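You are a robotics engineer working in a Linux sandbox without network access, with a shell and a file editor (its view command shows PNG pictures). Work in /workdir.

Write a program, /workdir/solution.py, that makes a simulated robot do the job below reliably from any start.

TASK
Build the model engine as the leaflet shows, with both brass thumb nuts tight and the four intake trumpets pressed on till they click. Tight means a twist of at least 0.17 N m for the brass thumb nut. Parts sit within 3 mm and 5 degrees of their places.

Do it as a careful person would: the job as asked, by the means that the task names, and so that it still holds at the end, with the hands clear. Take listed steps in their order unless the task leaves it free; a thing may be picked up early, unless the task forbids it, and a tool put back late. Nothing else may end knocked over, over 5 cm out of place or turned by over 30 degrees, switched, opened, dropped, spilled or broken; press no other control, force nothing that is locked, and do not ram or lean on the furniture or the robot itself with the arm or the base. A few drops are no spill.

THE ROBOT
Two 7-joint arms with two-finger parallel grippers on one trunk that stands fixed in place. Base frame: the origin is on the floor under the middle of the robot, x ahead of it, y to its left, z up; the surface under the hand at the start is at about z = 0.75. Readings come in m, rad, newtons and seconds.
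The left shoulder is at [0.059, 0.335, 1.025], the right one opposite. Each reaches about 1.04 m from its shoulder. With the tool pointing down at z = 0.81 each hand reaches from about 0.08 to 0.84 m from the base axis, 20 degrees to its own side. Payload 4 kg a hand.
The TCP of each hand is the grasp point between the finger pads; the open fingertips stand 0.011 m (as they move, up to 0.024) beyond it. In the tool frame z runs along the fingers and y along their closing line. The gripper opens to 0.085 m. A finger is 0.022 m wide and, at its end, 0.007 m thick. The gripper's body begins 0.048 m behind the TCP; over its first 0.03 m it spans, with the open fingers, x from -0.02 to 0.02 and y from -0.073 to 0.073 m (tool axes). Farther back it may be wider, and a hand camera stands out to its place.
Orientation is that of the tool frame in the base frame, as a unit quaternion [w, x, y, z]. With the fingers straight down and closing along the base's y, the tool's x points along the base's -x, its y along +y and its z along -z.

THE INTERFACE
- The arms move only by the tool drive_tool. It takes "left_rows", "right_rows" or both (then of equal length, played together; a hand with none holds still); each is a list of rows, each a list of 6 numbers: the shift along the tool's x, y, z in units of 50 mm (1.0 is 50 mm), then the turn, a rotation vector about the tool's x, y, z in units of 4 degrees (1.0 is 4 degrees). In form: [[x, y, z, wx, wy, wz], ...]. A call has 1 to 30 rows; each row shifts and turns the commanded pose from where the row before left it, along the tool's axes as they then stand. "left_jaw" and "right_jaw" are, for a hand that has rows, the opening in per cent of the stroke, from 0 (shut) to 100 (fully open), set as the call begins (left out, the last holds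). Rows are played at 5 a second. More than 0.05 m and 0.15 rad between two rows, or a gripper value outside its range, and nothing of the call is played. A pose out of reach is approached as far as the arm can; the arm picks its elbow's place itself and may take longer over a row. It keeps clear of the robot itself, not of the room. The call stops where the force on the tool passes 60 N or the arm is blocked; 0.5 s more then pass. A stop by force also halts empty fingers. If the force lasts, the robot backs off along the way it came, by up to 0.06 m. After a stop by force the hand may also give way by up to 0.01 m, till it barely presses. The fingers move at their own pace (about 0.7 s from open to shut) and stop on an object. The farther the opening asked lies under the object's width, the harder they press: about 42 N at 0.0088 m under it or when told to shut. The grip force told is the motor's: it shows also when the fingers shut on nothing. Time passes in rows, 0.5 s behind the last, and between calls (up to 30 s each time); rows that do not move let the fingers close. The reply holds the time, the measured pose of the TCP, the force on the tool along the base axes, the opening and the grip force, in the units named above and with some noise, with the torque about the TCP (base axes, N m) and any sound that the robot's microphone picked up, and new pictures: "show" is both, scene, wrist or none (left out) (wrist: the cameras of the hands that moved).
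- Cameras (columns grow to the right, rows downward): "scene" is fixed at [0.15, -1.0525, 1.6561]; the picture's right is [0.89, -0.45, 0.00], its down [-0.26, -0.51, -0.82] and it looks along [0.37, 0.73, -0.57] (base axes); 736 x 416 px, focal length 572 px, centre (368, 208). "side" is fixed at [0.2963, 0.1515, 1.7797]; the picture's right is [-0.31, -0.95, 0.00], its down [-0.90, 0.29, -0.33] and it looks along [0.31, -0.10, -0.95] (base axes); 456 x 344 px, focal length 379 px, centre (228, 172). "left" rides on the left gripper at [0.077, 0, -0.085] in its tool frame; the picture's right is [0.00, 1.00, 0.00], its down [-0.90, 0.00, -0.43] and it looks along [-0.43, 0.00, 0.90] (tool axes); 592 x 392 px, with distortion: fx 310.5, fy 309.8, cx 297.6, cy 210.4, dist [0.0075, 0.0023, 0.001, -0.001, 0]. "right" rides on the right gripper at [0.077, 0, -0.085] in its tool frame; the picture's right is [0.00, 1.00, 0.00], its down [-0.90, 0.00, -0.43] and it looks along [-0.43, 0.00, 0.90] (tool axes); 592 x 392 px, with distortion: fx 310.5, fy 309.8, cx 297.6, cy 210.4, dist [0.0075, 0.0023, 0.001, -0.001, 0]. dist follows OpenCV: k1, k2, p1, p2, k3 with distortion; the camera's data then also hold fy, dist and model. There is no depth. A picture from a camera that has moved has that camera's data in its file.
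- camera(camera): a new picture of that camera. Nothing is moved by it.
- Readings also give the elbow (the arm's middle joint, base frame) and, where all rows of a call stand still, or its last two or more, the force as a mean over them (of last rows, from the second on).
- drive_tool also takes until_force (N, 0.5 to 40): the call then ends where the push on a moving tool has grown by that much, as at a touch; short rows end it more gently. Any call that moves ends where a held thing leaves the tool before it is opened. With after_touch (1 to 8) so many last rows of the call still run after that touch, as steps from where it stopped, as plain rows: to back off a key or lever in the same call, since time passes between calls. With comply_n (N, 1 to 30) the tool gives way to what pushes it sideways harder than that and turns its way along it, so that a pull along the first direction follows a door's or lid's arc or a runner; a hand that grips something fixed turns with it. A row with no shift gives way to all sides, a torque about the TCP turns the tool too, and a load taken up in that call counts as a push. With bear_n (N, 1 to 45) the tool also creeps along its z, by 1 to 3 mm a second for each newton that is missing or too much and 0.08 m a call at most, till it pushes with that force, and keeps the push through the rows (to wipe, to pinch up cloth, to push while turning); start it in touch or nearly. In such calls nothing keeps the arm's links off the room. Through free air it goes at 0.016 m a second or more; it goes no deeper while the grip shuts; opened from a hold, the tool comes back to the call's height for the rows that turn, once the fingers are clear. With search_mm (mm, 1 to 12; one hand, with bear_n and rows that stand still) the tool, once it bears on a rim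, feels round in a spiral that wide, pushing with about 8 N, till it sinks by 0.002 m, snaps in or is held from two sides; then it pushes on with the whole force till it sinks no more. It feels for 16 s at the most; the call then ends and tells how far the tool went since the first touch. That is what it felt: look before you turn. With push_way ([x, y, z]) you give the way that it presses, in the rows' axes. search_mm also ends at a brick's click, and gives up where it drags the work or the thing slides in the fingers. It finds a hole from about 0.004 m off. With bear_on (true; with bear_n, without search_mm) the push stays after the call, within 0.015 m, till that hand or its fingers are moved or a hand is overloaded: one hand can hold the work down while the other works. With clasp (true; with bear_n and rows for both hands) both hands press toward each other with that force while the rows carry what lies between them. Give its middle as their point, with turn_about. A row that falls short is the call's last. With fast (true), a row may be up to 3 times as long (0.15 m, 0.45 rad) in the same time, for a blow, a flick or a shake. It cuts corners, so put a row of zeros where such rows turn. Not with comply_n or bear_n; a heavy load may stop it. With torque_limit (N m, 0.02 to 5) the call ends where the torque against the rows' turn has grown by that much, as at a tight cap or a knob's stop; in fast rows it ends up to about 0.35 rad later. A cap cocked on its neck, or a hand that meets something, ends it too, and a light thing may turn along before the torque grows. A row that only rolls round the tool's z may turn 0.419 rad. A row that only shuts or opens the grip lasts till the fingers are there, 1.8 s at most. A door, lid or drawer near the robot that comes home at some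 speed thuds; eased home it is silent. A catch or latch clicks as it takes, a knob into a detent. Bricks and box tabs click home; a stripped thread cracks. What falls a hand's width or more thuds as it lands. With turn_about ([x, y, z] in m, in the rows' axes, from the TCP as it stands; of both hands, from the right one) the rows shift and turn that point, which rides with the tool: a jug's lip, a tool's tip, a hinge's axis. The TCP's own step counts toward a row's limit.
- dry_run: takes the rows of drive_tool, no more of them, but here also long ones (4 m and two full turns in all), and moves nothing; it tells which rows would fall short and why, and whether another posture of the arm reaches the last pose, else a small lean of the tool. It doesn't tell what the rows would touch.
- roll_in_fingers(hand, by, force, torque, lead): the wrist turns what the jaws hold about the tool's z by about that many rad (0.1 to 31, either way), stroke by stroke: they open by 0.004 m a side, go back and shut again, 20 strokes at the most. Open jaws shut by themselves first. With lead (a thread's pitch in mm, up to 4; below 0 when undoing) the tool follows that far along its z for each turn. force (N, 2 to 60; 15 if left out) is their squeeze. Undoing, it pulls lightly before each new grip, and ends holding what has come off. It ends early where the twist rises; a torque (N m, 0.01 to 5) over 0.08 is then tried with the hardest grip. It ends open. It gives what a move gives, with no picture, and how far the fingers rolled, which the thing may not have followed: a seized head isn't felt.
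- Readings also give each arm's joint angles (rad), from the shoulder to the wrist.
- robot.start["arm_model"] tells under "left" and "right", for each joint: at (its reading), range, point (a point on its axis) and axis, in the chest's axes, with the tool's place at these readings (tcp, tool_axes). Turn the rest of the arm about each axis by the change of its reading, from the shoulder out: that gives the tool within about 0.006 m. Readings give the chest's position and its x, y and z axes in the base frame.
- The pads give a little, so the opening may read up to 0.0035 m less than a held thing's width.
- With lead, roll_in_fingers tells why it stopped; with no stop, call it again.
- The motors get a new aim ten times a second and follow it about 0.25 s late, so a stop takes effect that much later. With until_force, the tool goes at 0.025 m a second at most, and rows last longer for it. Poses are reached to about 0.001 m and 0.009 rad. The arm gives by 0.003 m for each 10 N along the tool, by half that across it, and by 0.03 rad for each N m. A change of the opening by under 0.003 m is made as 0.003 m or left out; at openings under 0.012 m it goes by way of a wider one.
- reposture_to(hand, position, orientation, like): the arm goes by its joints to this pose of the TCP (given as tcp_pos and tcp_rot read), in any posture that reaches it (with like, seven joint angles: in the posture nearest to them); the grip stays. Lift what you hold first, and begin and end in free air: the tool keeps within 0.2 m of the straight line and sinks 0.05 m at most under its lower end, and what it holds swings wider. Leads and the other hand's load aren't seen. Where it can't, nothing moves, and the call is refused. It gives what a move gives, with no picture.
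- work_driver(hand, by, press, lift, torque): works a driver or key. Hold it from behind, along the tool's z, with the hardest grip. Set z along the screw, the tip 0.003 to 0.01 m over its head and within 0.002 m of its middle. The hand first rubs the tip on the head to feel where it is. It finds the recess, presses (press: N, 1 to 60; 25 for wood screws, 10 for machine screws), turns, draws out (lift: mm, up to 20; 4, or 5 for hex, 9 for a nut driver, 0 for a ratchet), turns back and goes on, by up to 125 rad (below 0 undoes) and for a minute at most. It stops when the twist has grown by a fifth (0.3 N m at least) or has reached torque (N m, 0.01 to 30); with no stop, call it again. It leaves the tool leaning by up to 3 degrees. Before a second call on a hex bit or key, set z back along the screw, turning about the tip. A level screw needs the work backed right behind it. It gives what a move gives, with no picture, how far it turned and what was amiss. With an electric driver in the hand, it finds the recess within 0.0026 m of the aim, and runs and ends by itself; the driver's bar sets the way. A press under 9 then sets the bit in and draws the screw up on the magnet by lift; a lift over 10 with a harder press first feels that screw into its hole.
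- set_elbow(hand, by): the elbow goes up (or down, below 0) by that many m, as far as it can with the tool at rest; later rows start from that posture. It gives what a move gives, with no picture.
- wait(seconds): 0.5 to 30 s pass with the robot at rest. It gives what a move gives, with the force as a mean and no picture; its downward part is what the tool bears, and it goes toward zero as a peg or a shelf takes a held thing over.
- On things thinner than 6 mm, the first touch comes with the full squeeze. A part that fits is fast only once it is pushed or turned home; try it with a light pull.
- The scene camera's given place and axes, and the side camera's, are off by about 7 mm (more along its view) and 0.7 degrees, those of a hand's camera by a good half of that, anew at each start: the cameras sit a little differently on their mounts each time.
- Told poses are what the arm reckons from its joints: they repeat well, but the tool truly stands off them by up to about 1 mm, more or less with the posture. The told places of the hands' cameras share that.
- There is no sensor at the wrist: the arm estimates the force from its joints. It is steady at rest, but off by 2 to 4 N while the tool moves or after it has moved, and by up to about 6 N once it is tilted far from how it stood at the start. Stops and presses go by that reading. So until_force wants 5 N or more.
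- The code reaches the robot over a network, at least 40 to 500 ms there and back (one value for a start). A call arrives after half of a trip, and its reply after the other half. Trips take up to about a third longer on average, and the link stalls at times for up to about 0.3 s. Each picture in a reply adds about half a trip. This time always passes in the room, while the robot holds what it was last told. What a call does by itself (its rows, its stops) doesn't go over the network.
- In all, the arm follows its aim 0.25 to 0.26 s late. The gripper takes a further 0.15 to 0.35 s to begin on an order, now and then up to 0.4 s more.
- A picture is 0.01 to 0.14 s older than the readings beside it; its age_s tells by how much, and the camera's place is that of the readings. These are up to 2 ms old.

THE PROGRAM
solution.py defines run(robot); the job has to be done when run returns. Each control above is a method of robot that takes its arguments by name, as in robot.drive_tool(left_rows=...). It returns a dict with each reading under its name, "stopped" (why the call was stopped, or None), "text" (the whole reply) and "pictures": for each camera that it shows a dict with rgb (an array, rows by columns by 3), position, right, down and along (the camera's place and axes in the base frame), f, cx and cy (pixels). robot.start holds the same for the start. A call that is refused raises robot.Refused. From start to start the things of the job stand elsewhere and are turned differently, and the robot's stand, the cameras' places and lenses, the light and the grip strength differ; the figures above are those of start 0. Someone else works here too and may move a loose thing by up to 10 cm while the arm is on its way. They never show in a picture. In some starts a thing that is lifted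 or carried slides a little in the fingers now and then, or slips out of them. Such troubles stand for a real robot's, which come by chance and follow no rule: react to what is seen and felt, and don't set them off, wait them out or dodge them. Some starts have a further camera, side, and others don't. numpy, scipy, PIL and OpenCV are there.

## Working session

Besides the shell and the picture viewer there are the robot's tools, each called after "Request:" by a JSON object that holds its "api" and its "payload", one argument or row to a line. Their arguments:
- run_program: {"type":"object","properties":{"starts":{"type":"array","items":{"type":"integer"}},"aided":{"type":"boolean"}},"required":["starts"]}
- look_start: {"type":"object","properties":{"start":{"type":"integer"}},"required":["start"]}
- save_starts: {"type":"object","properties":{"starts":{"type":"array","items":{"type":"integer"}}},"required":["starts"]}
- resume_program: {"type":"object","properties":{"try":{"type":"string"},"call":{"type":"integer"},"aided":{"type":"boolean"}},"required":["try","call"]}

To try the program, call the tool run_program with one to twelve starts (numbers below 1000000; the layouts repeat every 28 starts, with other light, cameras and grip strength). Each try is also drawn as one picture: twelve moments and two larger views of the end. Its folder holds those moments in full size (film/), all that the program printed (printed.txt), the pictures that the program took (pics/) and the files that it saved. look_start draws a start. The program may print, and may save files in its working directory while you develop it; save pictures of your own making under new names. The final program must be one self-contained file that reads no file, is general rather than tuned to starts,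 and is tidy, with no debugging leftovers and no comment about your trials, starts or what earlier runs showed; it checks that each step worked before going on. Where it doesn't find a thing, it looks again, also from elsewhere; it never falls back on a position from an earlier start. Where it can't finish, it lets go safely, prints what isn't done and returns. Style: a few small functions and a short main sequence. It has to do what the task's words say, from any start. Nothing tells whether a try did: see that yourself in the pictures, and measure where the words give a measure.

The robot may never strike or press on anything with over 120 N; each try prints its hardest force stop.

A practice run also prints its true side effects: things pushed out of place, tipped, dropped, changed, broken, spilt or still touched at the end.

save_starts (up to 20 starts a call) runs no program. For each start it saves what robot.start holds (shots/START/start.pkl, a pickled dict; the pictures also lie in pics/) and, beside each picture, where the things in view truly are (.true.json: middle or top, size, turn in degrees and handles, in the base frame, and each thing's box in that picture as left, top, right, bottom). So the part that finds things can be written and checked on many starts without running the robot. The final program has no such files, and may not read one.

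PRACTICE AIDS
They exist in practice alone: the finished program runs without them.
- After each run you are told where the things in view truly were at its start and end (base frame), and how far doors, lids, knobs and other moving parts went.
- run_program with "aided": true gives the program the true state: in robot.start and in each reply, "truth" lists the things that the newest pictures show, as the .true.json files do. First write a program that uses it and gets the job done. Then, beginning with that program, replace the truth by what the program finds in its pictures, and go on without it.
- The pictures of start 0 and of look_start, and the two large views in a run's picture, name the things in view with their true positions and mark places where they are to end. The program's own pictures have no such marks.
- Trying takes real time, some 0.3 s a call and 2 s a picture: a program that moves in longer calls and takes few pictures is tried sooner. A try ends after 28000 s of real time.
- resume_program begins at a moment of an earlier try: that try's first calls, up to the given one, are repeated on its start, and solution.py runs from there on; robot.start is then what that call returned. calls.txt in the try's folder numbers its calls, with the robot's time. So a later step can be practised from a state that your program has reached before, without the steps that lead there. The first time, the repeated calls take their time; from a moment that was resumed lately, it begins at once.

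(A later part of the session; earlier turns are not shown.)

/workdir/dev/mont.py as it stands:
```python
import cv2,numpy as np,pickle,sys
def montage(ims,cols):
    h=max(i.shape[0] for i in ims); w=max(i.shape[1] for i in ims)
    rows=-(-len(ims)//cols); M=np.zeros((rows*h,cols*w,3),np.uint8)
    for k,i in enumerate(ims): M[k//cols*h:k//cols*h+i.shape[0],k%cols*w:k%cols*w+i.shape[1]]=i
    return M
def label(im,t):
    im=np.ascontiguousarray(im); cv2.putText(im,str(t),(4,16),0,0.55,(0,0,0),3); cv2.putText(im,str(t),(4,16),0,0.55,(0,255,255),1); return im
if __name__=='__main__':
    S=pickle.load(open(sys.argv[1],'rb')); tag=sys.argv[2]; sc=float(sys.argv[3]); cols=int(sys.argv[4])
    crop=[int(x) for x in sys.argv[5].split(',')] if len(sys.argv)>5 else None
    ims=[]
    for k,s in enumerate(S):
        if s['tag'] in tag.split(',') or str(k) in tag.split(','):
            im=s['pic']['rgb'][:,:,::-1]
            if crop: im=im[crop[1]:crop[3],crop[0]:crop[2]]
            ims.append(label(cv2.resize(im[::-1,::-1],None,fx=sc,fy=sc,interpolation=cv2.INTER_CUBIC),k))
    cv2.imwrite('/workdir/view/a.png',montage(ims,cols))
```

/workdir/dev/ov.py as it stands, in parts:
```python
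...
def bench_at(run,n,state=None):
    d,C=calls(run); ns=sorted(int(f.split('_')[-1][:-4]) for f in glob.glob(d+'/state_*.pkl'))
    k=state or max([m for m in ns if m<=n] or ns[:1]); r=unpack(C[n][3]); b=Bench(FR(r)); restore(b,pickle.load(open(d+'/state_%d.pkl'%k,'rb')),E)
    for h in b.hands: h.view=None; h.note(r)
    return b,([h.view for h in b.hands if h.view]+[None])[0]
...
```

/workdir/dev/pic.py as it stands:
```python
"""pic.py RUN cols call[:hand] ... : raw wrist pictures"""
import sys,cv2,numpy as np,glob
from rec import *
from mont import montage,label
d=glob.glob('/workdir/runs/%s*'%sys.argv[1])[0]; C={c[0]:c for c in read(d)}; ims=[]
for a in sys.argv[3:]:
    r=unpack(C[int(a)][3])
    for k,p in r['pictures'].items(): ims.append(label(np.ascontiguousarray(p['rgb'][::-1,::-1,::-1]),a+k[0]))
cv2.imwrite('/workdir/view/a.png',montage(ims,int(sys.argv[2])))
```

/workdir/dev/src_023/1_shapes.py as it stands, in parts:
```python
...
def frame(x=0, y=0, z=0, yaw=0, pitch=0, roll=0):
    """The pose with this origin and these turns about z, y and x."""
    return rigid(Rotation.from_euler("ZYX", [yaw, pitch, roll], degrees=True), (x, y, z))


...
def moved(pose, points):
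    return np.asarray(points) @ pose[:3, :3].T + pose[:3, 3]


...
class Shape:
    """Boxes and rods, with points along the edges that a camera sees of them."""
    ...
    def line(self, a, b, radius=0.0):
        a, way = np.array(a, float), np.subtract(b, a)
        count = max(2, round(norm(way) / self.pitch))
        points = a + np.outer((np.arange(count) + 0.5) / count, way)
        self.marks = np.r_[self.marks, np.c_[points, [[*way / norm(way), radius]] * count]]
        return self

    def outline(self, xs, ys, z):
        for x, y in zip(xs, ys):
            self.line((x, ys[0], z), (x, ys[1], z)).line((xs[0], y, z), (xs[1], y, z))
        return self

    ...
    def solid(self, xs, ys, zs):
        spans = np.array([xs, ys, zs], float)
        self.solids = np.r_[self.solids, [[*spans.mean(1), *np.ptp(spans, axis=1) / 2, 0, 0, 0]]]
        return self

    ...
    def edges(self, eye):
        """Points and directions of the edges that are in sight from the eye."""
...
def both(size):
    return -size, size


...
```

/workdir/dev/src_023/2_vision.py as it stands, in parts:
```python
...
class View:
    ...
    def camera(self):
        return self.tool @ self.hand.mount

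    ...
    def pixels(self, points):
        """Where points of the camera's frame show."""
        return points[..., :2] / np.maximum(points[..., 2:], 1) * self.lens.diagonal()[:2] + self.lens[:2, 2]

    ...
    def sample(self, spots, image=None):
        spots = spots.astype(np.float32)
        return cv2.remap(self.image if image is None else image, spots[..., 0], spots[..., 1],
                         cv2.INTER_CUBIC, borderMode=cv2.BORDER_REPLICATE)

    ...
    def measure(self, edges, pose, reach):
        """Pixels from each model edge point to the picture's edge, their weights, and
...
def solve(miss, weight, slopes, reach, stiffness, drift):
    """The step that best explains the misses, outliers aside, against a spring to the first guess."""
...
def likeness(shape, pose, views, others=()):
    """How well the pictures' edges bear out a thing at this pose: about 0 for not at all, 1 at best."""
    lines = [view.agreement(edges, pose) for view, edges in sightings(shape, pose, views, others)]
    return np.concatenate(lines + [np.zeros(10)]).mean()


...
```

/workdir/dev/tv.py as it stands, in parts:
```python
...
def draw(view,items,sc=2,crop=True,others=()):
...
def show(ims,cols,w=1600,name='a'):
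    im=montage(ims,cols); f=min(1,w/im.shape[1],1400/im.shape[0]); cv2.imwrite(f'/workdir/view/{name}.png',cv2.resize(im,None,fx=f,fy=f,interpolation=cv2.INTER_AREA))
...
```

```bash
cd /workdir; cut -c1-200 runs/023_start45/log.txt | grep -v "eng " | sed -n '/SEATED.*head/,$p'; echo; echo; cut -c1-200 runs/023_start51/log.txt | grep -v "eng " | head -24
```

```text
 128  289   SEATED 0.3 cylinder head 60/60/60 [1.0 -0.2 0.3 0.1 -0.2 0.2]
 129  289 PLAN camshaft l cost 29 from [735.7 71.6 12.8] tilt 30 -> stage0 [420.0 20.0] tilt 30 1.4s J56 [-1.8 69.9]
 130  294   spot 6/6/3/3/6/6/0/0 m 20 [0.9 17.4 -6.3 0.0 0.3 3.9]
 131  294 PLAN camshaft l cost 46 from [718.2 72.5 6.5] tilt 10 -> seat tilt 10 0.9s J56 [-11.9 68.4]
 132  300   spot 7/7/6/6/13/13/-1/-1 m 49 [-0.2 1.4 -0.1 -0.0 0.0 2.5]
 137  307   lower left 35.1  F [1.1 2.5 1.5] STOP
 137  307    !! take the hand met something on its way to the camshaft [] [49.9]
 137  307 PRINT Trouble: the hand met something on its way to the camshaft
 146  331 LOCATE 26s engine [654.7 37.4 -84.5] {'cover': 1, 'b nut': 2, 'shaft': 1, 'umpet': 4}
 148  362 PLAN camshaft l cost 49 from [717.1 71.9 5.3] tilt 10 -> seat tilt 10 1.1s J56 [19.2 72.4]
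 150  374   spot 15/15/4/4/16/16/22/22 m 19 [0.0 0.6 0.0 0.0 0.0 -0.1]
 155  382   lower left 23.0  F [1.1 0.2 0.5] STOP
 155  382    !! take the hand met something on its way to the camshaft [] [19.9]
 155  382 PRINT Trouble: the hand met something on its way to the camshaft
 173  428 LOCATE 49s engine [654.2 37.4 -84.4] {'cover': 1, 'b nut': 2, 'shaft': 1, 'umpet': 4}
 175  462 PLAN camshaft l cost 56 from [716.7 72.1 6.0] tilt 0 -> seat tilt 0 1.2s J56 [19.9 69.0]
 176  467   spot 14/14/10/10/3/3/6/6 m 56 [0.3 -0.6 -0.0 0.0 -0.0 -0.3]
 181  475   lower left 35.2  F [0.5 2.5 0.9] STOP
 181  475    !! take the hand met something on its way to the camshaft [] [56.2]
 181  475 PRINT Trouble: the hand met something on its way to the camshaft
 182  477    TEXT: None | left hand out of reach, approached as far as the arm can: row 6 (row 6: joint 4 at its end (1 is at the shoulder); short by 0.01 m and 0.0 rad)
 198  515 LOCATE 46s engine [654.1 37.4 -84.5] {'cover': 1, 'b nut': 2, 'shaft': 1, 'umpet': 4}
 200  549 PLAN camshaft l cost 60 from [717.3 72.2 5.4] tilt 10 -> seat tilt 10 1.1s J56 [23.2 69.4]
 202  560   spot 21/21/10/10/16/16/10/10 m 36 [-0.8 0.7 0.0 0.0 -0.0 -0.2]
 207  568   lower left 26.1  F [0.8 0.7 -0.9] STOP
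 207  568    !! take the hand met something on its way to the camshaft [] [36.1]
 207  568 PRINT Trouble: the hand met something on its way to the camshaft
 233  636 LOCATE 61s engine [654.0 37.7 -84.2] {'cover': 1, 'b nut': 2, 'shaft': 1, 'umpet': 4}
 235  669 PLAN camshaft l cost 64 from [717.5 72.2 5.3] tilt 10 -> seat tilt 10 1.0s J56 [26.6 70.2]
 236  674   spot 8/8/2/2/14/14/7/7 m 43 [0.7 0.5 0.0 0.0 -0.0 -0.3]
 241  682   lower left 31.1  F [0.7 0.5 0.7] STOP
 241  682    !! take the hand met something on its way to the camshaft [] [43.8]
 241  682 PRINT Trouble: the hand met something on its way to the camshaft
 266  743 LOCATE 60s engine [653.7 37.7 -84.3] {'cover': 1, 'b nut': 2, 'shaft': 1, 'umpet': 4}
 268  776 PLAN camshaft l cost 66 from [717.2 72.3 5.6] tilt 30 -> stage0 [420.0 20.0] tilt 30 1.1s J56 [28.6 71.2]
 269  781    !! take the left hand did not get where it was sent [] [11.1]
 269  781 PRINT Trouble: the left hand did not get where it was sent
 273  790 PRINT Not done: camshaft, cam cover, thumb nut, thumb nut, intake trumpet, intake trumpet, intake trumpet, intake trumpet


   9   23 LOCATE 40s engine [481.3 157.9 170.2] {'block': 1, 'cover': 1, ' head': 1, 'shaft': 2, 'b nut': 2, 'umpet': 4, 'liner': 4}
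  11   57 PLAN crankshaft r cost 12 from [760.3 -29.3 12.2] tilt 10 -> seat tilt 0 0.4s J56 [22.9 77.7]
  12   62   spot 10/10/12/12/17/17/10/10 m 31 [-0.7 -1.3 0.3 0.0 0.0 0.7]
  14   66   lower left 23.6  F [0.3 0.2 0.7] STOP
  14   66    !! take the hand met something on its way to the crankshaft [] [31.2]
  14   66 PRINT Trouble: the hand met something on its way to the crankshaft
  23   83 LOCATE 34s engine [481.4 157.9 170.2] {'block': 1, 'cover': 1, ' head': 1, 'shaft': 2, 'b nut': 2, 'umpet': 4, 'liner': 4}
  25  116 PLAN crankshaft l cost 9 from [760.8 -29.6 13.2] tilt 20 -> seat tilt 0 0.4s J56 [20.9 73.0]
  26  120   spot 19/19/5/5/2/2/-3/-3 m 26 [0.3 -0.0 0.1 0.0 -0.0 0.1]
  28  124   lower left 25.4  F [2.1 -0.5 -1.2] STOP
  28  124    !! take the hand met something on its way to the crankshaft [] [26.7]
  28  124 PRINT Trouble: the hand met something on its way to the crankshaft
  45  155 LOCATE 51s engine [481.5 157.9 170.2] {'block': 1, 'cover': 1, ' head': 1, 'shaft': 2, 'b nut': 2, 'umpet': 4, 'liner': 4}
  47  187 PLAN crankshaft r cost 20 from [762.8 -29.9 11.6] tilt 11 -> seat tilt 0 1.0s J56 [10.8 75.6]
  49  197   spot 7/7/8/8/18/18/8/8 m 38 [0.6 -2.5 0.0 0.1 0.0 2.2]
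  57  207   took w 23.6
  58  212   held 63/22/10/63/26/25/22/34 [0.8 -0.2 -2.2 -0.0 1.2 -0.4] w 23.6
  60  217   lower left -0.2 [-0.2 0.5 63.6] F [-0.3 0.4 -0.5] 
  61  218   held 56/37/19/34/30/32/27/33 [0.1 0.0 -0.1 -0.0 0.1 -0.1] w 23.6
  66  223   lower left -0.3 [0.3 0.5 50.6] F [0.0 1.5 -1.6] 
  68  225   SEATED 0.2 crankshaft 62/62/27 [-0.3 -0.3 0.8 -0.0 0.5 0.1]
  70  231 PLAN cylinder block l cost 3 from [440.9 272.9 0.1] tilt 0 -> seat tilt 0 0.1s J56 [9.3 72.5]
  71  235   spot 54/54/46/46/77/77/54/54 m 56 [0.1 0.2 -0.1 -0.0 0.0 -0.2]
  75  241   took w 36.0
```

```bash
cd /workdir; cut -c1-200 runs/023_start34/log.txt | grep -v "eng " | sed -n '/PLAN intake/,$p' | grep -v "lower left -\?[01]\.\|took"| head -120
```

```text
 211  724 PLAN intake trumpet l cost 25 from [499.1 -12.9 9.1] tilt 35 -> stage0 [460.0 200.0] tilt 52 0.7s J56 [13.1 73.5]
 212  729   spot 37/37/25/25/73/73/33/33 m 30 [-0.0 0.1 -0.0 -0.4 -0.0 0.0]
 217  739   held 77/73/72/60/16/45/57/43 [0.4 -0.1 0.2 -0.1 -0.4 -0.0] w 14.1
 222  745 PLAN intake trumpet l cost 3 from [460.0 200.0 0.0] tilt 0 -> seat tilt 0 0.3s J56 [20.7 55.9]
 223  749   spot 7/7/11/11/16/16/30/30 m 7 [0.0 1.2 0.0 0.0 -0.0 0.2]
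 231  759   held 66/61/5/68/50/0/31/16 [0.2 -0.2 -0.5 -0.0 0.1 0.0] w 20.7
 233  762   held 65/60/19/64/51/11/35/26 [0.1 0.0 -0.1 0.1 0.0 0.0] w 20.7
 234  764    TEXT: None | heard: snap
 234  764   lower left 2.6 [-41.8 -28.9 105.3] F [-3.3 -0.2 4.6] 
 237  767   SEATED 0.1 intake trumpet 72/73/69 [0.0 -0.0 0.4 -0.1 0.5 -0.0]
 240  772   lower left 9.7  F [-1.1 1.0 0.9] STOP
 251  783   pressed False
 251  783   SEATED 0.1 intake trumpet 72/71/70 [-0.0 0.0 0.3 -0.2 0.6 -0.0]
 252  785   SEATED 0.1 intake trumpet 69/70/69 [0.1 0.1 -0.1 -0.2 0.7 0.0]
 255  789   lower left 9.0  F [-3.1 1.2 -0.9] STOP
 266  800   pressed False
 266  800   SEATED 0.1 intake trumpet 72/71/72 [0.0 -0.0 0.0 -0.2 0.6 -0.0]
 267  803   SEATED 0.3 intake trumpet 71/71/70 [-0.1 0.0 -1.2 -0.5 0.5 -0.0]
 270  807   lower left 9.1  F [-1.7 -0.7 0.2] STOP
 278  816    TEXT: stopped in row 1 (left hand): the held thing left the tool; the commanded pose is now the measured one | 
 280  818   pressed False
 280  818   SEATED 0.2 intake trumpet 71/69/68 [0.0 -0.2 -0.0 -0.3 0.8 -0.0]
 280  818    !! secure the intake trumpet is not home in its seat [67.6 71.2 69.6 68.8] [8.0]
 280  818 PRINT Trouble: the intake trumpet is not home in its seat
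 288  833 LOCATE 25s engine [595.8 20.7 -89.9] {'umpet': 3}
 290  864   SEATED 0.2 intake trumpet 70/71/67 [0.1 -0.2 -0.8 -0.2 0.6 -0.0]
 292  868   lower left 8.4  F [-0.3 -0.1 0.9] STOP
 300  877    TEXT: stopped in row 1 (left hand): the held thing left the tool; the commanded pose is now the measured one | 
 302  880   pressed False
 302  880   SEATED 0.1 intake trumpet 69/69/69 [-0.1 -0.3 -0.1 -0.1 0.6 -0.0]
 303  882   SEATED 0.1 intake trumpet 69/68/68 [-0.0 -0.2 -0.0 0.1 0.4 -0.0]
 305  886   lower left 8.4  F [1.7 -0.1 -0.5] STOP
 314  895    TEXT: stopped in row 1 (left hand): the held thing left the tool; the commanded pose is now the measured one | 
 316  898   pressed False
 316  898   SEATED 0.1 intake trumpet 71/69/68 [-0.0 -0.2 -0.3 -0.1 0.5 -0.0]
 317  900   SEATED 0.2 intake trumpet 71/70/69 [-0.0 -0.0 -0.7 -0.4 0.6 -0.0]
 319  904   lower left 8.4  F [0.6 1.2 1.2] STOP
 330  916   pressed False
 330  916   SEATED 0.1 intake trumpet 71/70/69 [-0.0 -0.3 -0.2 -0.2 0.7 -0.0]
 330  916    !! secure the intake trumpet is not home in its seat [67.9 71.5 70.9 69.4] [4.3]
 330  916 PRINT Trouble: the intake trumpet is not home in its seat
 346  947 LOCATE 46s engine [596.1 20.5 -90.0] {'umpet': 3}
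 348  983   SEATED 0.1 intake trumpet 73/73/72 [-0.0 -0.1 -0.5 -0.2 0.6 -0.0]
 352  989   lower left 8.2  F [-1.0 1.0 1.0] STOP
 360  997    TEXT: stopped in row 1 (left hand): the held thing left the tool; the commanded pose is now the measured one | 
 362 1000   pressed False
 362 1000   SEATED 0.1 intake trumpet 71/70/68 [0.0 -0.2 -0.1 -0.2 0.7 -0.0]
 363 1002   SEATED 0.2 intake trumpet 65/67/65 [-0.0 -0.0 -0.3 -0.4 1.0 0.0]
 366 1007   lower left 8.5  F [-0.7 -0.2 2.2] STOP
 377 1020   pressed False
 377 1020   SEATED 0.2 intake trumpet 73/73/72 [-0.0 -0.3 -0.5 -0.0 0.4 -0.0]
 378 1022   SEATED 0.3 intake trumpet 73/72/71 [-0.1 -0.1 -1.2 -0.4 0.6 -0.0]
 381 1027   lower left 8.5  F [0.1 0.2 0.6] STOP
 390 1036    TEXT: stopped in row 1 (left hand): the held thing left the tool; the commanded pose is now the measured one | 
 392 1039   pressed False
 392 1039   SEATED 0.1 intake trumpet 72/71/68 [-0.0 -0.3 -0.2 -0.3 0.6 0.0]
 392 1039    !! secure the intake trumpet is not home in its seat [68.2 72.1 71.2 68.4] [4.8]
 392 1039 PRINT Trouble: the intake trumpet is not home in its seat
 408 1067 LOCATE 47s engine [596.3 20.5 -90.0] {'umpet': 3}
 410 1103   SEATED 0.3 intake trumpet 71/70/70 [-0.0 -0.3 -1.0 -0.2 0.6 -0.0]
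 413 1108   lower left 8.7  F [-0.5 0.8 -1.4] STOP
 424 1120   pressed False
 424 1120   SEATED 0.1 intake trumpet 70/69/68 [-0.0 -0.2 -0.2 -0.1 0.7 -0.0]
 425 1122   SEATED 0.2 intake trumpet 68/67/64 [0.1 -0.2 -0.3 -0.2 0.8 0.0]
 428 1127   lower left 8.7  F [-1.7 0.9 0.4] STOP
 439 1138   pressed False
 439 1138   SEATED 0.2 intake trumpet 72/73/73 [-0.0 -0.3 -0.6 -0.3 0.6 0.0]
 440 1140   SEATED 0.5 intake trumpet 73/75/73 [-0.1 -0.1 -1.7 -0.6 0.7 -0.0]
 443 1145   lower left 8.7  F [-0.3 0.5 -0.2] STOP
 454 1156   pressed False
 454 1156   SEATED 0.1 intake trumpet 70/68/68 [0.0 -0.2 -0.3 -0.2 0.7 -0.0]
 454 1156    !! secure the intake trumpet is not home in its seat [68.2 70.5 68.4 68.7] [1.9]
 454 1156 PRINT Trouble: the intake trumpet is not home in its seat
 478 1200 LOCATE 64s engine [596.4 20.3 -89.9] {'umpet': 3}
 480 1236   SEATED 0.2 intake trumpet 69/71/69 [-0.0 -0.3 -0.8 -0.2 0.5 -0.0]
 482 1240   lower left 8.5  F [0.1 1.1 -0.1] STOP
 491 1249    TEXT: stopped in row 1 (left hand): the held thing left the tool; the commanded pose is now the measured one | 
 493 1252   pressed False
 493 1252   SEATED 0.3 intake trumpet 71/69/66 [-0.0 -0.3 -0.9 -0.0 0.6 -0.0]
 494 1254   SEATED 0.1 intake trumpet 69/68/67 [-0.0 -0.1 -0.1 -0.0 0.6 -0.0]
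 499 1260   lower left 8.7  F [0.9 1.4 -1.6] STOP
 508 1270    TEXT: stopped in row 1 (left hand): the held thing left the tool; the commanded pose is now the measured one | 
 510 1274   pressed False
 510 1274   SEATED 0.2 intake trumpet 70/70/65 [0.0 -0.2 -0.6 -0.1 0.5 -0.0]
 511 1276   SEATED 0.3 intake trumpet 73/74/73 [-0.0 0.0 -1.1 -0.4 0.5 -0.0]
 513 1280   lower left 8.5  F [0.8 -1.0 0.4] STOP
 521 1289    TEXT: stopped in row 1 (left hand): the held thing left the tool; the commanded pose is now the measured one | 
 523 1291   pressed False
 523 1291   SEATED 0.2 intake trumpet 70/70/69 [0.1 -0.3 -0.7 -0.2 0.8 -0.0]
 523 1291    !! secure the intake trumpet is not home in its seat [68.0 70.5 70.6 69.9] [2.1]
 523 1291 PRINT Trouble: the intake trumpet is not home in its seat
 547 1338 LOCATE 64s engine [596.5 20.3 -90.0] {'umpet': 3}
 549 1373   SEATED 0.1 intake trumpet 72/71/70 [-0.0 -0.3 -0.5 -0.1 0.6 -0.0]
 551 1377   lower left 8.5  F [0.2 1.4 1.0] STOP
 561 1388   pressed False
 561 1388   SEATED 0.1 intake trumpet 71/69/68 [0.0 -0.2 -0.1 -0.2 0.7 -0.0]
 562 1390   SEATED 0.2 intake trumpet 68/68/68 [-0.0 -0.2 -0.3 -0.2 0.9 0.0]
 564 1394   lower left 8.6  F [0.7 -0.4 -0.1] STOP
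 573 1404    TEXT: stopped in row 1 (left hand): the held thing left the tool; the commanded pose is now the measured one | 
 575 1406   pressed False
 575 1406   SEATED 0.2 intake trumpet 71/71/68 [-0.0 -0.3 -0.7 -0.1 0.5 -0.0]
 576 1408   SEATED 0.3 intake trumpet 72/70/72 [-0.1 -0.1 -1.1 -0.4 0.5 -0.0]
 579 1413   lower left 8.6  F [-0.1 1.2 0.2] STOP
 590 1425   pressed False
 590 1425   SEATED 0.1 intake trumpet 70/69/69 [-0.0 -0.3 -0.2 -0.2 0.7 -0.0]
 590 1425    !! secure the intake trumpet is not home in its seat [67.2 70.8 69.7 69.3] [3.8]
 590 1425 PRINT Trouble: the intake trumpet is not home in its seat
 593 1430 PRINT Not done: intake trumpet, intake trumpet, intake trumpet, intake trumpet
```

```bash
cd /workdir/dev; cat fit0.py | head -40; python pic.py 023_start45 3 12 130 132 150 176 202
```

```text
"""Measuring tool: parametric wire models, bundle-adjusted over many views."""
import numpy as np, cv2, pickle
from scipy.spatial.transform import Rotation as Rot
from scipy.optimize import least_squares
def T(R=np.eye(3),p=(0,0,0)):
    M=np.eye(4); M[:3,:3]=R; M[:3,3]=p; return M
def exp6(v): return T(Rot.from_rotvec(v[3:6]).as_matrix(),v[:3])
def app(M,P): return P@M[:3,:3].T+M[:3,3]
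def ortho(C):
    u,_,v=np.linalg.svd(C); return u@v
MOUNT=T(ortho(np.array([[0,1,0],[-.9026,0,-.4306],[-.4306,0,.9026]]).T),[77,0,-84.3])
def project(P,c):
    x=P[:,0]/P[:,2]; y=P[:,1]/P[:,2]; k1,k2,p1,p2,k3=c['dist']; r=x*x+y*y; k=1+r*(k1+r*(k2+r*k3))
    return np.c_[c['f']*(x*k+2*p1*x*y+p2*(r+2*x*x))+c['cx'], c['fy']*(y*k+p1*(r+2*y*y)+2*p2*x*y)+c['cy']]
def seg(a,b,n):
    a=np.array(a,float); b=np.array(b,float); t=(np.arange(n)+.5)/n
    return a+t[:,None]*(b-a), np.tile((b-a)/np.linalg.norm(b-a),(n,1))
def basis(ax): return np.eye(3)[(ax+1)%3],np.eye(3)[(ax+2)%3],np.eye(3)[ax]
def circle(c,r,ax=2,n=24):
    u,v,w=basis(ax); a=np.arange(n)*2*np.pi/n+.1
    return np.array(c,float)+r*(np.cos(a)[:,None]*u+np.sin(a)[:,None]*v), -np.sin(a)[:,None]*u+np.cos(a)[:,None]*v
class Model:
    def __init__(s,eye): s.E=[]; s.boxes=[]; s.cyls=[]; s.eye=eye
    def loop(s,pts,n=10,closed=True):
        for i in range(len(pts)-(not closed)): s.E.append(seg(pts[i],pts[(i+1)%len(pts)],n if np.isscalar(n) else n[i%len(n)]))
    def rect(s,x0,x1,y0,y1,z,n=(30,8)): s.loop([(x0,y0,z),(x1,y0,z),(x1,y1,z),(x0,y1,z)],n)
    def box(s,x0,x1,y0,y1,z0,z1,n=(30,8,4),bottom=False,top=True,vert=True):
        s.boxes.append((np.array([x0,y0,z0]),np.array([x1,y1,z1])))
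        if top: s.rect(x0,x1,y0,y1,z1,n[:2])
        if bottom: s.rect(x0,x1,y0,y1,z0,n[:2])
        if vert:
            for x in (x0,x1):
                for y in (y0,y1): s.E.append(seg((x,y,z0),(x,y,z1),n[2]))
    def circle(s,*a,**k): s.E.append(circle(*a,**k))
    def cyl(s,c,r,h0,h1,ax=2,n=6,ends=(0,1),nc=20):
        u,v,w=basis(ax); c=np.array(c,float); s.cyls.append((c,r,h0,h1,ax))
        for e in ends: s.circle(c+w*(h0,h1)[e],r,ax,nc)
        d=s.eye-c; d=d-w*(d@w); L=np.linalg.norm(d); d/=L; q=np.cross(w,d)
        if n:
            for g in (-1,1):
```

View /workdir/view/a.png

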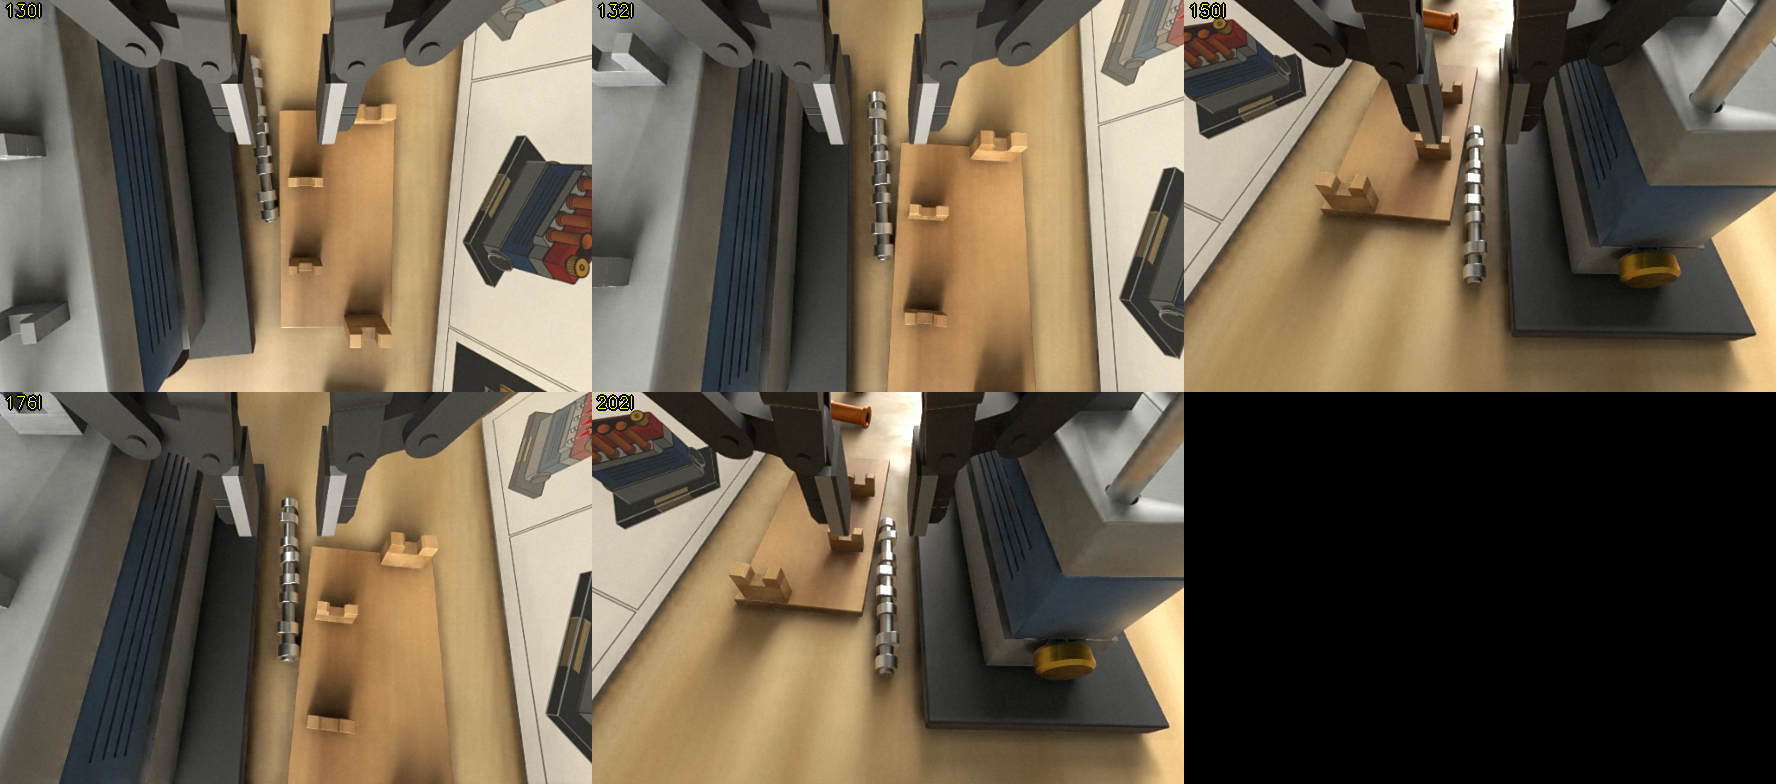

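```bash
cd /workdir/dev; cat > t_rest0.py <<'EOF'
from ov import *
V={n:bench_at('023_start45',n)[1] for n in (130,132,150,176,202)}
def ray(n,u,v):
    w=V[n]; d=w.camera[:3,:3]@inv(w.lens)@[591-u,391-v,1]; return w.camera[:3,3],d/norm(d)
def tri(*obs):
    A=np.zeros((3,3)); b=np.zeros(3)
    for o in obs:
        c,d=ray(*o); M=np.eye(3)-np.outer(d,d); A+=M; b+=M@c
    return np.linalg.solve(A,b)-(0,0,750)
def at(z,*o):
    c,d=ray(*o); return c+d*(750+z-c[2])/d[2]-(0,0,750)
if __name__=='__main__':
    print(tri((130,281,111),(132,309,144),(176,313,155),(150,266,221),(202,271,220)))
    for p in ((281,111),(281,327),(391,326),(395,110)): print(at(4,130,*p))
    print('tall',tri((132,428,139),(176,431,147),(150,137,180),(202,144,177)),tri((132,394,136),(176,399,143),(150,174,182),(202,179,178)))
    print(at(28,130,355,341),at(28,130,385,341))
    print(at(21,130,293,182),at(21,130,318,182),at(21,130,293,269),at(21,130,318,269))
    ims=[]
    for n,(x0,y0) in ((132,(290,110)),(176,(290,120)),(150,(110,60)),(130,(260,180))):
        im=V[n].image[::-1,::-1,::-1].clip(0,255).astype(np.uint8)[y0:y0+180,x0:x0+180]; ims.append(cv2.resize(im,None,fx=4,fy=4,interpolation=cv2.INTER_CUBIC))
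    show(ims,2)
EOF
python t_rest0.py
```

```text
[728.76  90.41   4.35]
[730.26  90.83   4.  ]
[729.54 -49.35   4.  ]
[801.58 -48.78   4.  ]
[801.66  91.24   4.  ]
tall [789.97  87.15  29.24] [772.04  86.84  30.4 ]
[773.27 -44.52  28.  ] [790.57 -44.54  28.  ]
[737.72  47.26  21.  ] [752.24  47.23  21.  ] [737.58  -4.44  21.  ] [752.37  -4.47  21.  ]
```

View /workdir/view/a.png

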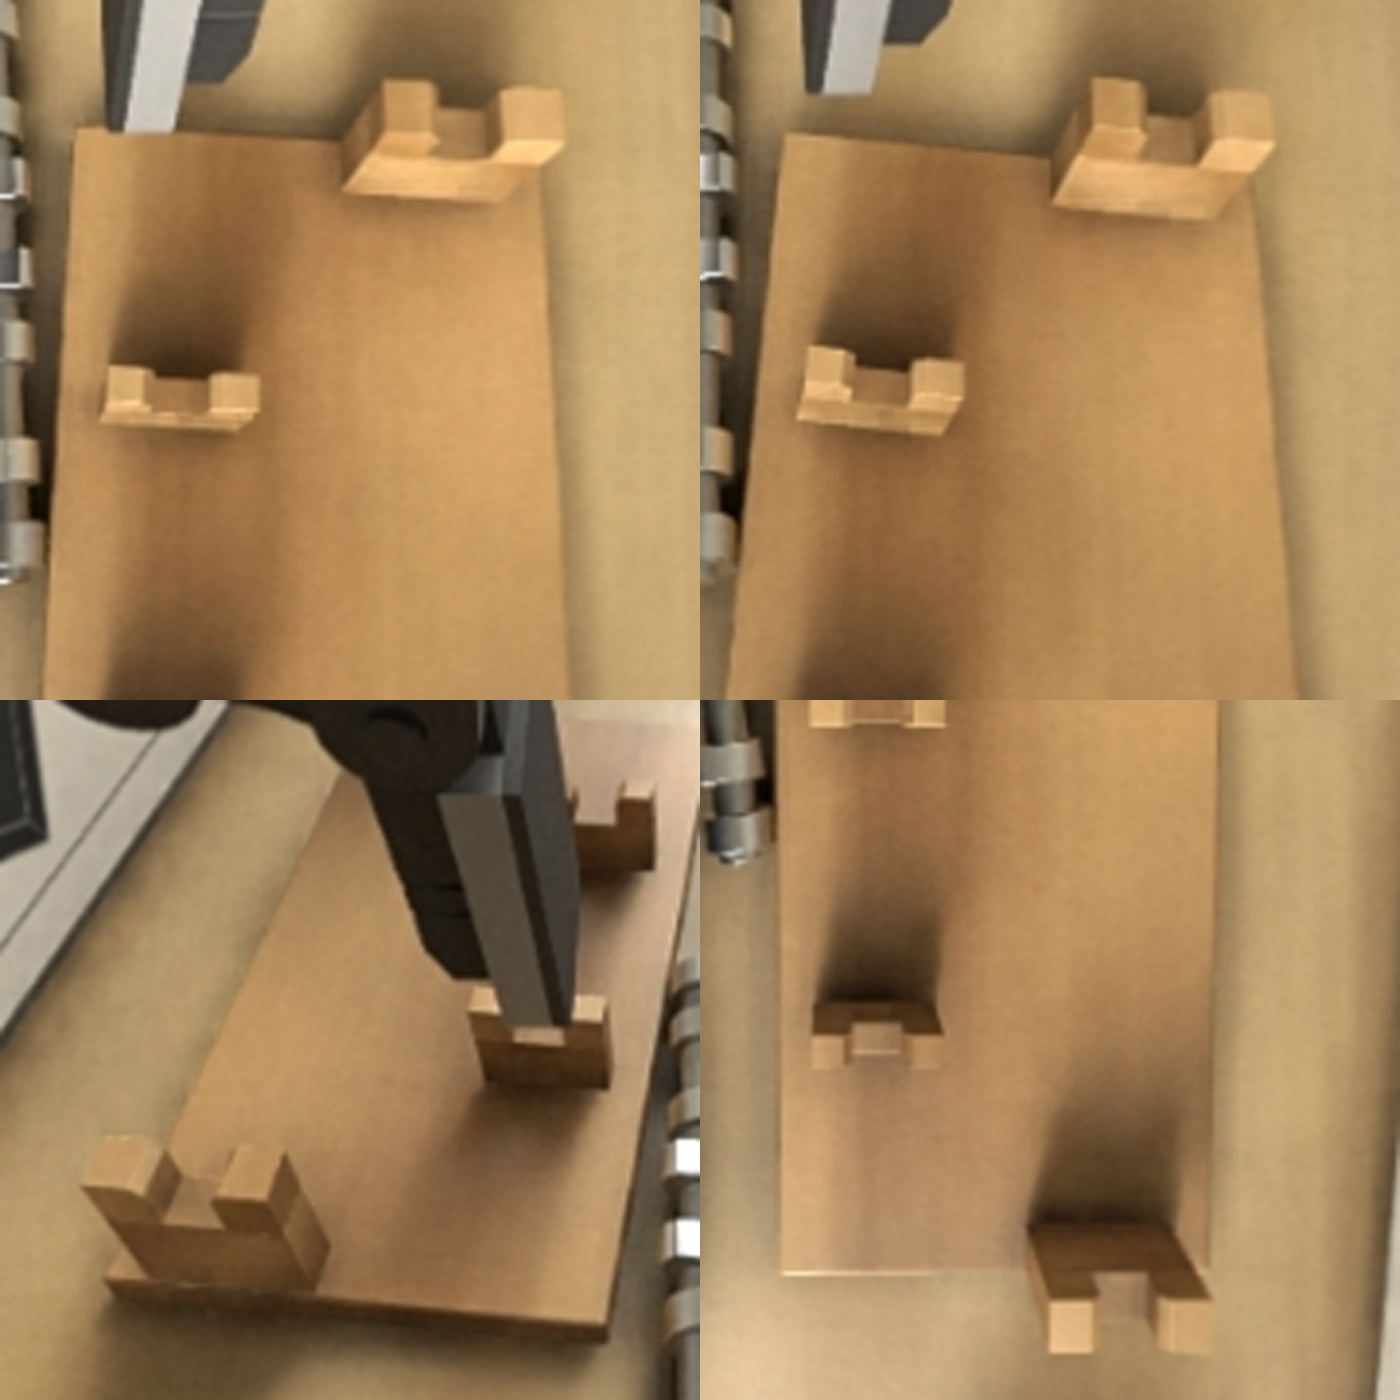

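```bash
cd /workdir/dev; cat > t_rest1.py <<'EOF'
from t_rest0 import *
from scipy.optimize import least_squares
b=bench_at('023_start45',132)[0]
def rest(p):
    L,W,T,ax,at_,ay,aw,ag,ah,bx,bt,by,bw,bg,bh=p
    s=Shape(1.5).solid(both(L),both(W),(0,T)).outline(both(L),both(W),T)
    for e in both(1):
        for x,t,y,w,g,h in ((ax,at_,ay,aw,ag,ah),(bx,bt,by,bw,bg,bh)):
            xs=(e*x-t,e*x+t); s.solid(xs,(y-w,y+w),(0,h-8)).outline(xs,(y-w,y+w),T+.3)
            for k in both(1):
                s.solid(xs,(y+k*g,y+k*w),(0,h)).outline(xs,(y+k*g,y+k*w),h)
                for xx in xs: s.line((xx,y+k*w,T),(xx,y+k*w,h))
    return s
p=np.array([70,36,4,66,4,16,13,4.5,30,26,2.5,-21,10,4,22.]); pose=frame(765.5,21,750,-90.3)
others=[(b.built.shape,b.engine.pose)]
def score(p,pose):
    s=rest(p); t=0;n=0
    for v in V.values():
        e=v.edges(s,pose,others); m,w,_=v.measure(e,pose,2); t+=(w*np.exp(-m**2/1.0)).sum(); n+=len(m)
    return t/n
for it,step in enumerate((1,.7,.4,.3,.2)):
    pose=fit(rest(p),pose,list(V.values()),ON_TABLE,others,reaches=(3,2,2))
    for i in range(len(p)):
        c=[p+step*k*np.eye(len(p))[i] for k in (-1,0,1)]; p=max(c,key=lambda q:score(q,pose))
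    print(p,score(p,pose),pose[:3,3],likeness(rest(p),pose,list(V.values()),others))
show([draw(V[n],[(rest(p),pose)],3) for n in (130,132,150)],3)
v=V[130]; print(v.hand.wood, v.sample(v.pixels(moved(inv(v.camera)@pose,[(0,0,4),(40,20,4),(-40,0,4),(0,50,0)]))[None],v.hue)[0]-v.hand.wood)
EOF
time python t_rest1.py
```

```text
[ 71.   36.    3.   65.    3.   16.   13.    5.5  29.   26.    2.5 -20.   10.    5.   22. ] 0.563371479900822 [764.7   21.43 749.97] 0.4870227492122745
[ 71.   36.    3.   65.    3.7  16.7  12.3   5.5  29.   26.    2.5 -20.   10.    5.   22. ] 0.6017619864236261 [764.67  21.51 750.06] 0.5262369834586191
[ 70.6  36.    3.4  65.    3.7  16.7  11.9   5.5  29.   26.    2.5 -20.4  10.    5.   22. ] 0.6237019513335306 [764.66  21.49 750.18] 0.5398499580737218
[ 70.6  36.    3.4  64.7   3.7  16.7  11.9   5.8  29.3  26.    2.5 -20.4  10.    5.   22. ] 0.6337605569442961 [764.67  21.51 750.09] 0.5472085434751142
[ 70.6  36.    3.4  64.7   3.7  16.7  12.1   5.8  29.3  26.    2.5 -20.4   9.8   5.   22.2] 0.6377836133488356 [764.67  21.56 750.05] 0.5440337630536778
[-0.47  0.15  0.31] [[-0.24  0.12  0.12]
 [-0.17  0.11  0.06]
 [-0.25  0.13  0.12]
 [-0.02  0.01  0.01]]
real	0m12.541s
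user	0m12.489s
sys	0m0.144s
```

View /workdir/view/a.png

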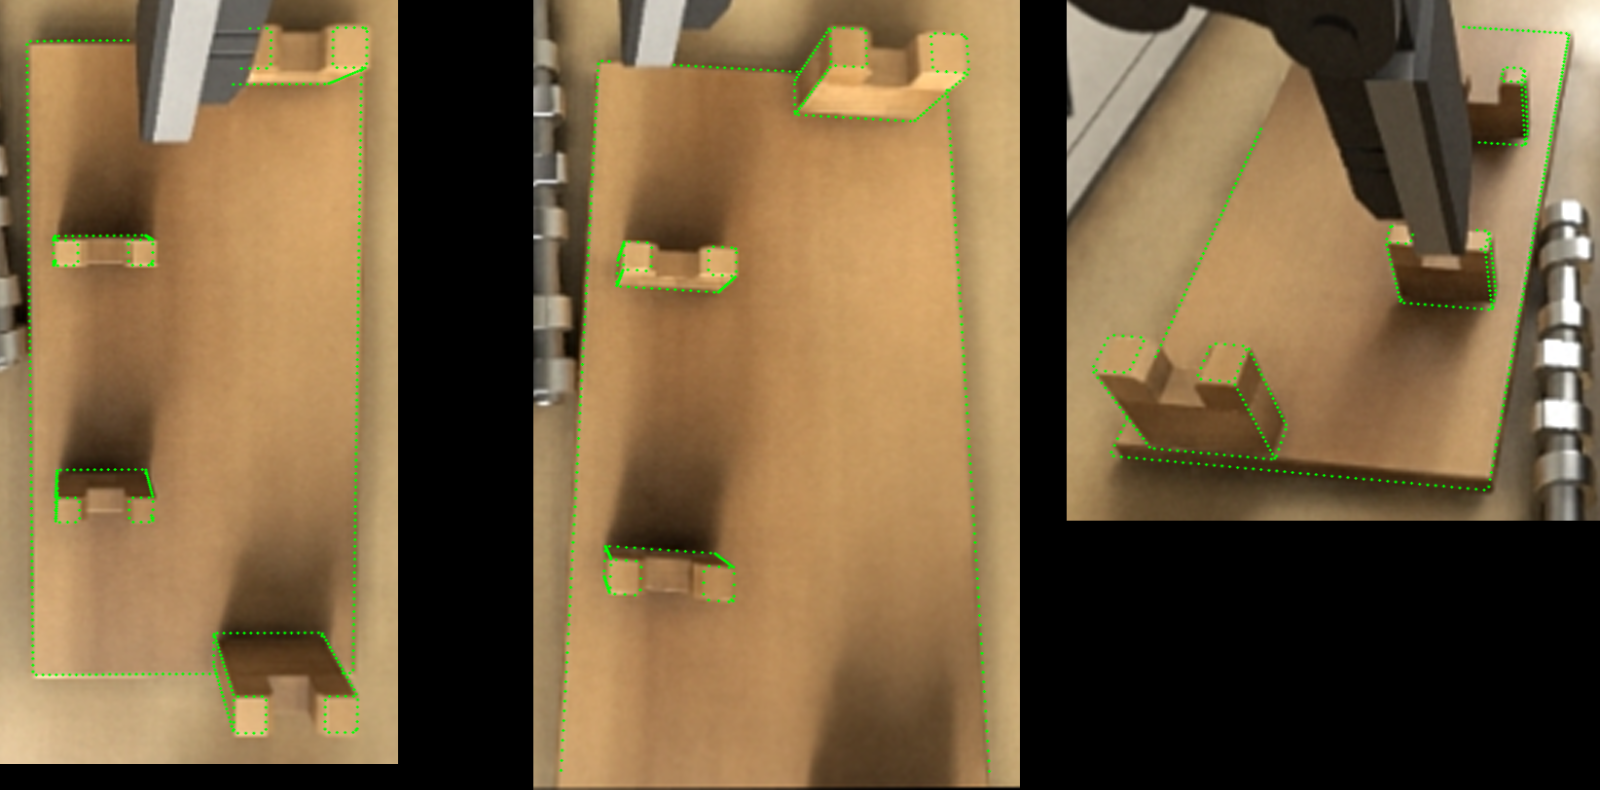

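```bash
cd /workdir/dev; cat sv.py t_camloc.py; ls ../runs | tr '\n' ' '
```

```text
"""cached surveys: for i,name,b,V,T,shapes in cached(sel)"""
from t_lin import *
from t_plan3 import FR as FR0
import json
def layout_truth(k):
    T={}
    for f in glob.glob('/workdir/shots/%d/pics/*.true.json'%k):
        D=json.load(open(f)); D=D if isinstance(D,list) else D.get('things',D)
        for t in D: T[t['name'],tuple(np.round(t['centre'],3))]=t
    return list(T.values())
NEW=[('022_start30',8),('022_start31',8),('022_start37',9),('022_start39',9)]
def raw(i):
    if i<19: return next(surveys([i]))[1:]
    a,n=NEW[i-19]; B,V,_=sweep_at(a,n); return '%s@%d'%(a,n),V,layout_truth(int(a.split('start')[1])%28)
def cached(sel=None):
    for i in sel or range(19+len(NEW)):
        name,V,T=raw(i); b=Bench(FR0()); f='/workdir/dev/cache/sv%d.pkl'%i
        for v in V: v.hand=b.hands[v.hand.name=='right']; vars(v).pop('tint',None)
        if i in (14,18):
            for s in STEPS[:1 if i==14 else 3]: b.count_done(s)
        if not os.path.exists(f):
            b.calibrate(V); b.locate(V); pickle.dump(state(b,E),open(f,'wb'))
        restore(b,pickle.load(open(f,'rb')),E)
        yield i,name,b,V,T,[(p.kind.shape,p.pose) for p in [b.engine]+b.loose if p.kind not in (CAMSHAFT,TRUMPET,LINER,NUT)]
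from sv import *
for i,name,b,V,T,shapes in cached([int(a) for a in sys.argv[1:]]):
    plan=PlanView(V,BENCH,shapes); out=[]
    for s,p in candidates({CAMSHAFT:1},plan):
        d=terr(CAMSHAFT,p.pose,T)[0]; near=min(T,key=lambda t:norm(np.array(t['centre'][:2])*1000-p.pose[:2,3])); dn=norm(np.array(near['centre'][:2])*1000-p.pose[:2,3])
        out.append('%s:%d(l%d)'%('T%.1f'%norm(d) if norm(d)<20 else (near['name'][-5:] if dn<50 else '%.0f,%.0f,%.0f'%(*p.pose[:2,3],heading(p.pose[:3,0]))),100*s,100*likeness(p.kind.shape,p.pose,V,shapes)))
    print(i,name[-10:],' '.join(out[:5]),flush=True)
003_start0 004_start0 005_start0 006_start0 007_start1 007_start13 007_start15 007_start17 007_start2 007_start20 007_start23 007_start25 007_start26 007_start27 007_start3 007_start8 008_start0 009_start0 010_start0 011_start0 012_start0 013_start0 014_start0 015_start1 015_start2 015_start3 015_start4 016_start2 017_start2 018_start3 019_start3 020_start3 021_start3 022_start30 022_start31 022_start37 022_start39 023_start33 023_start34 023_start35 023_start36 023_start41 023_start45 023_start50 023_start51 
```

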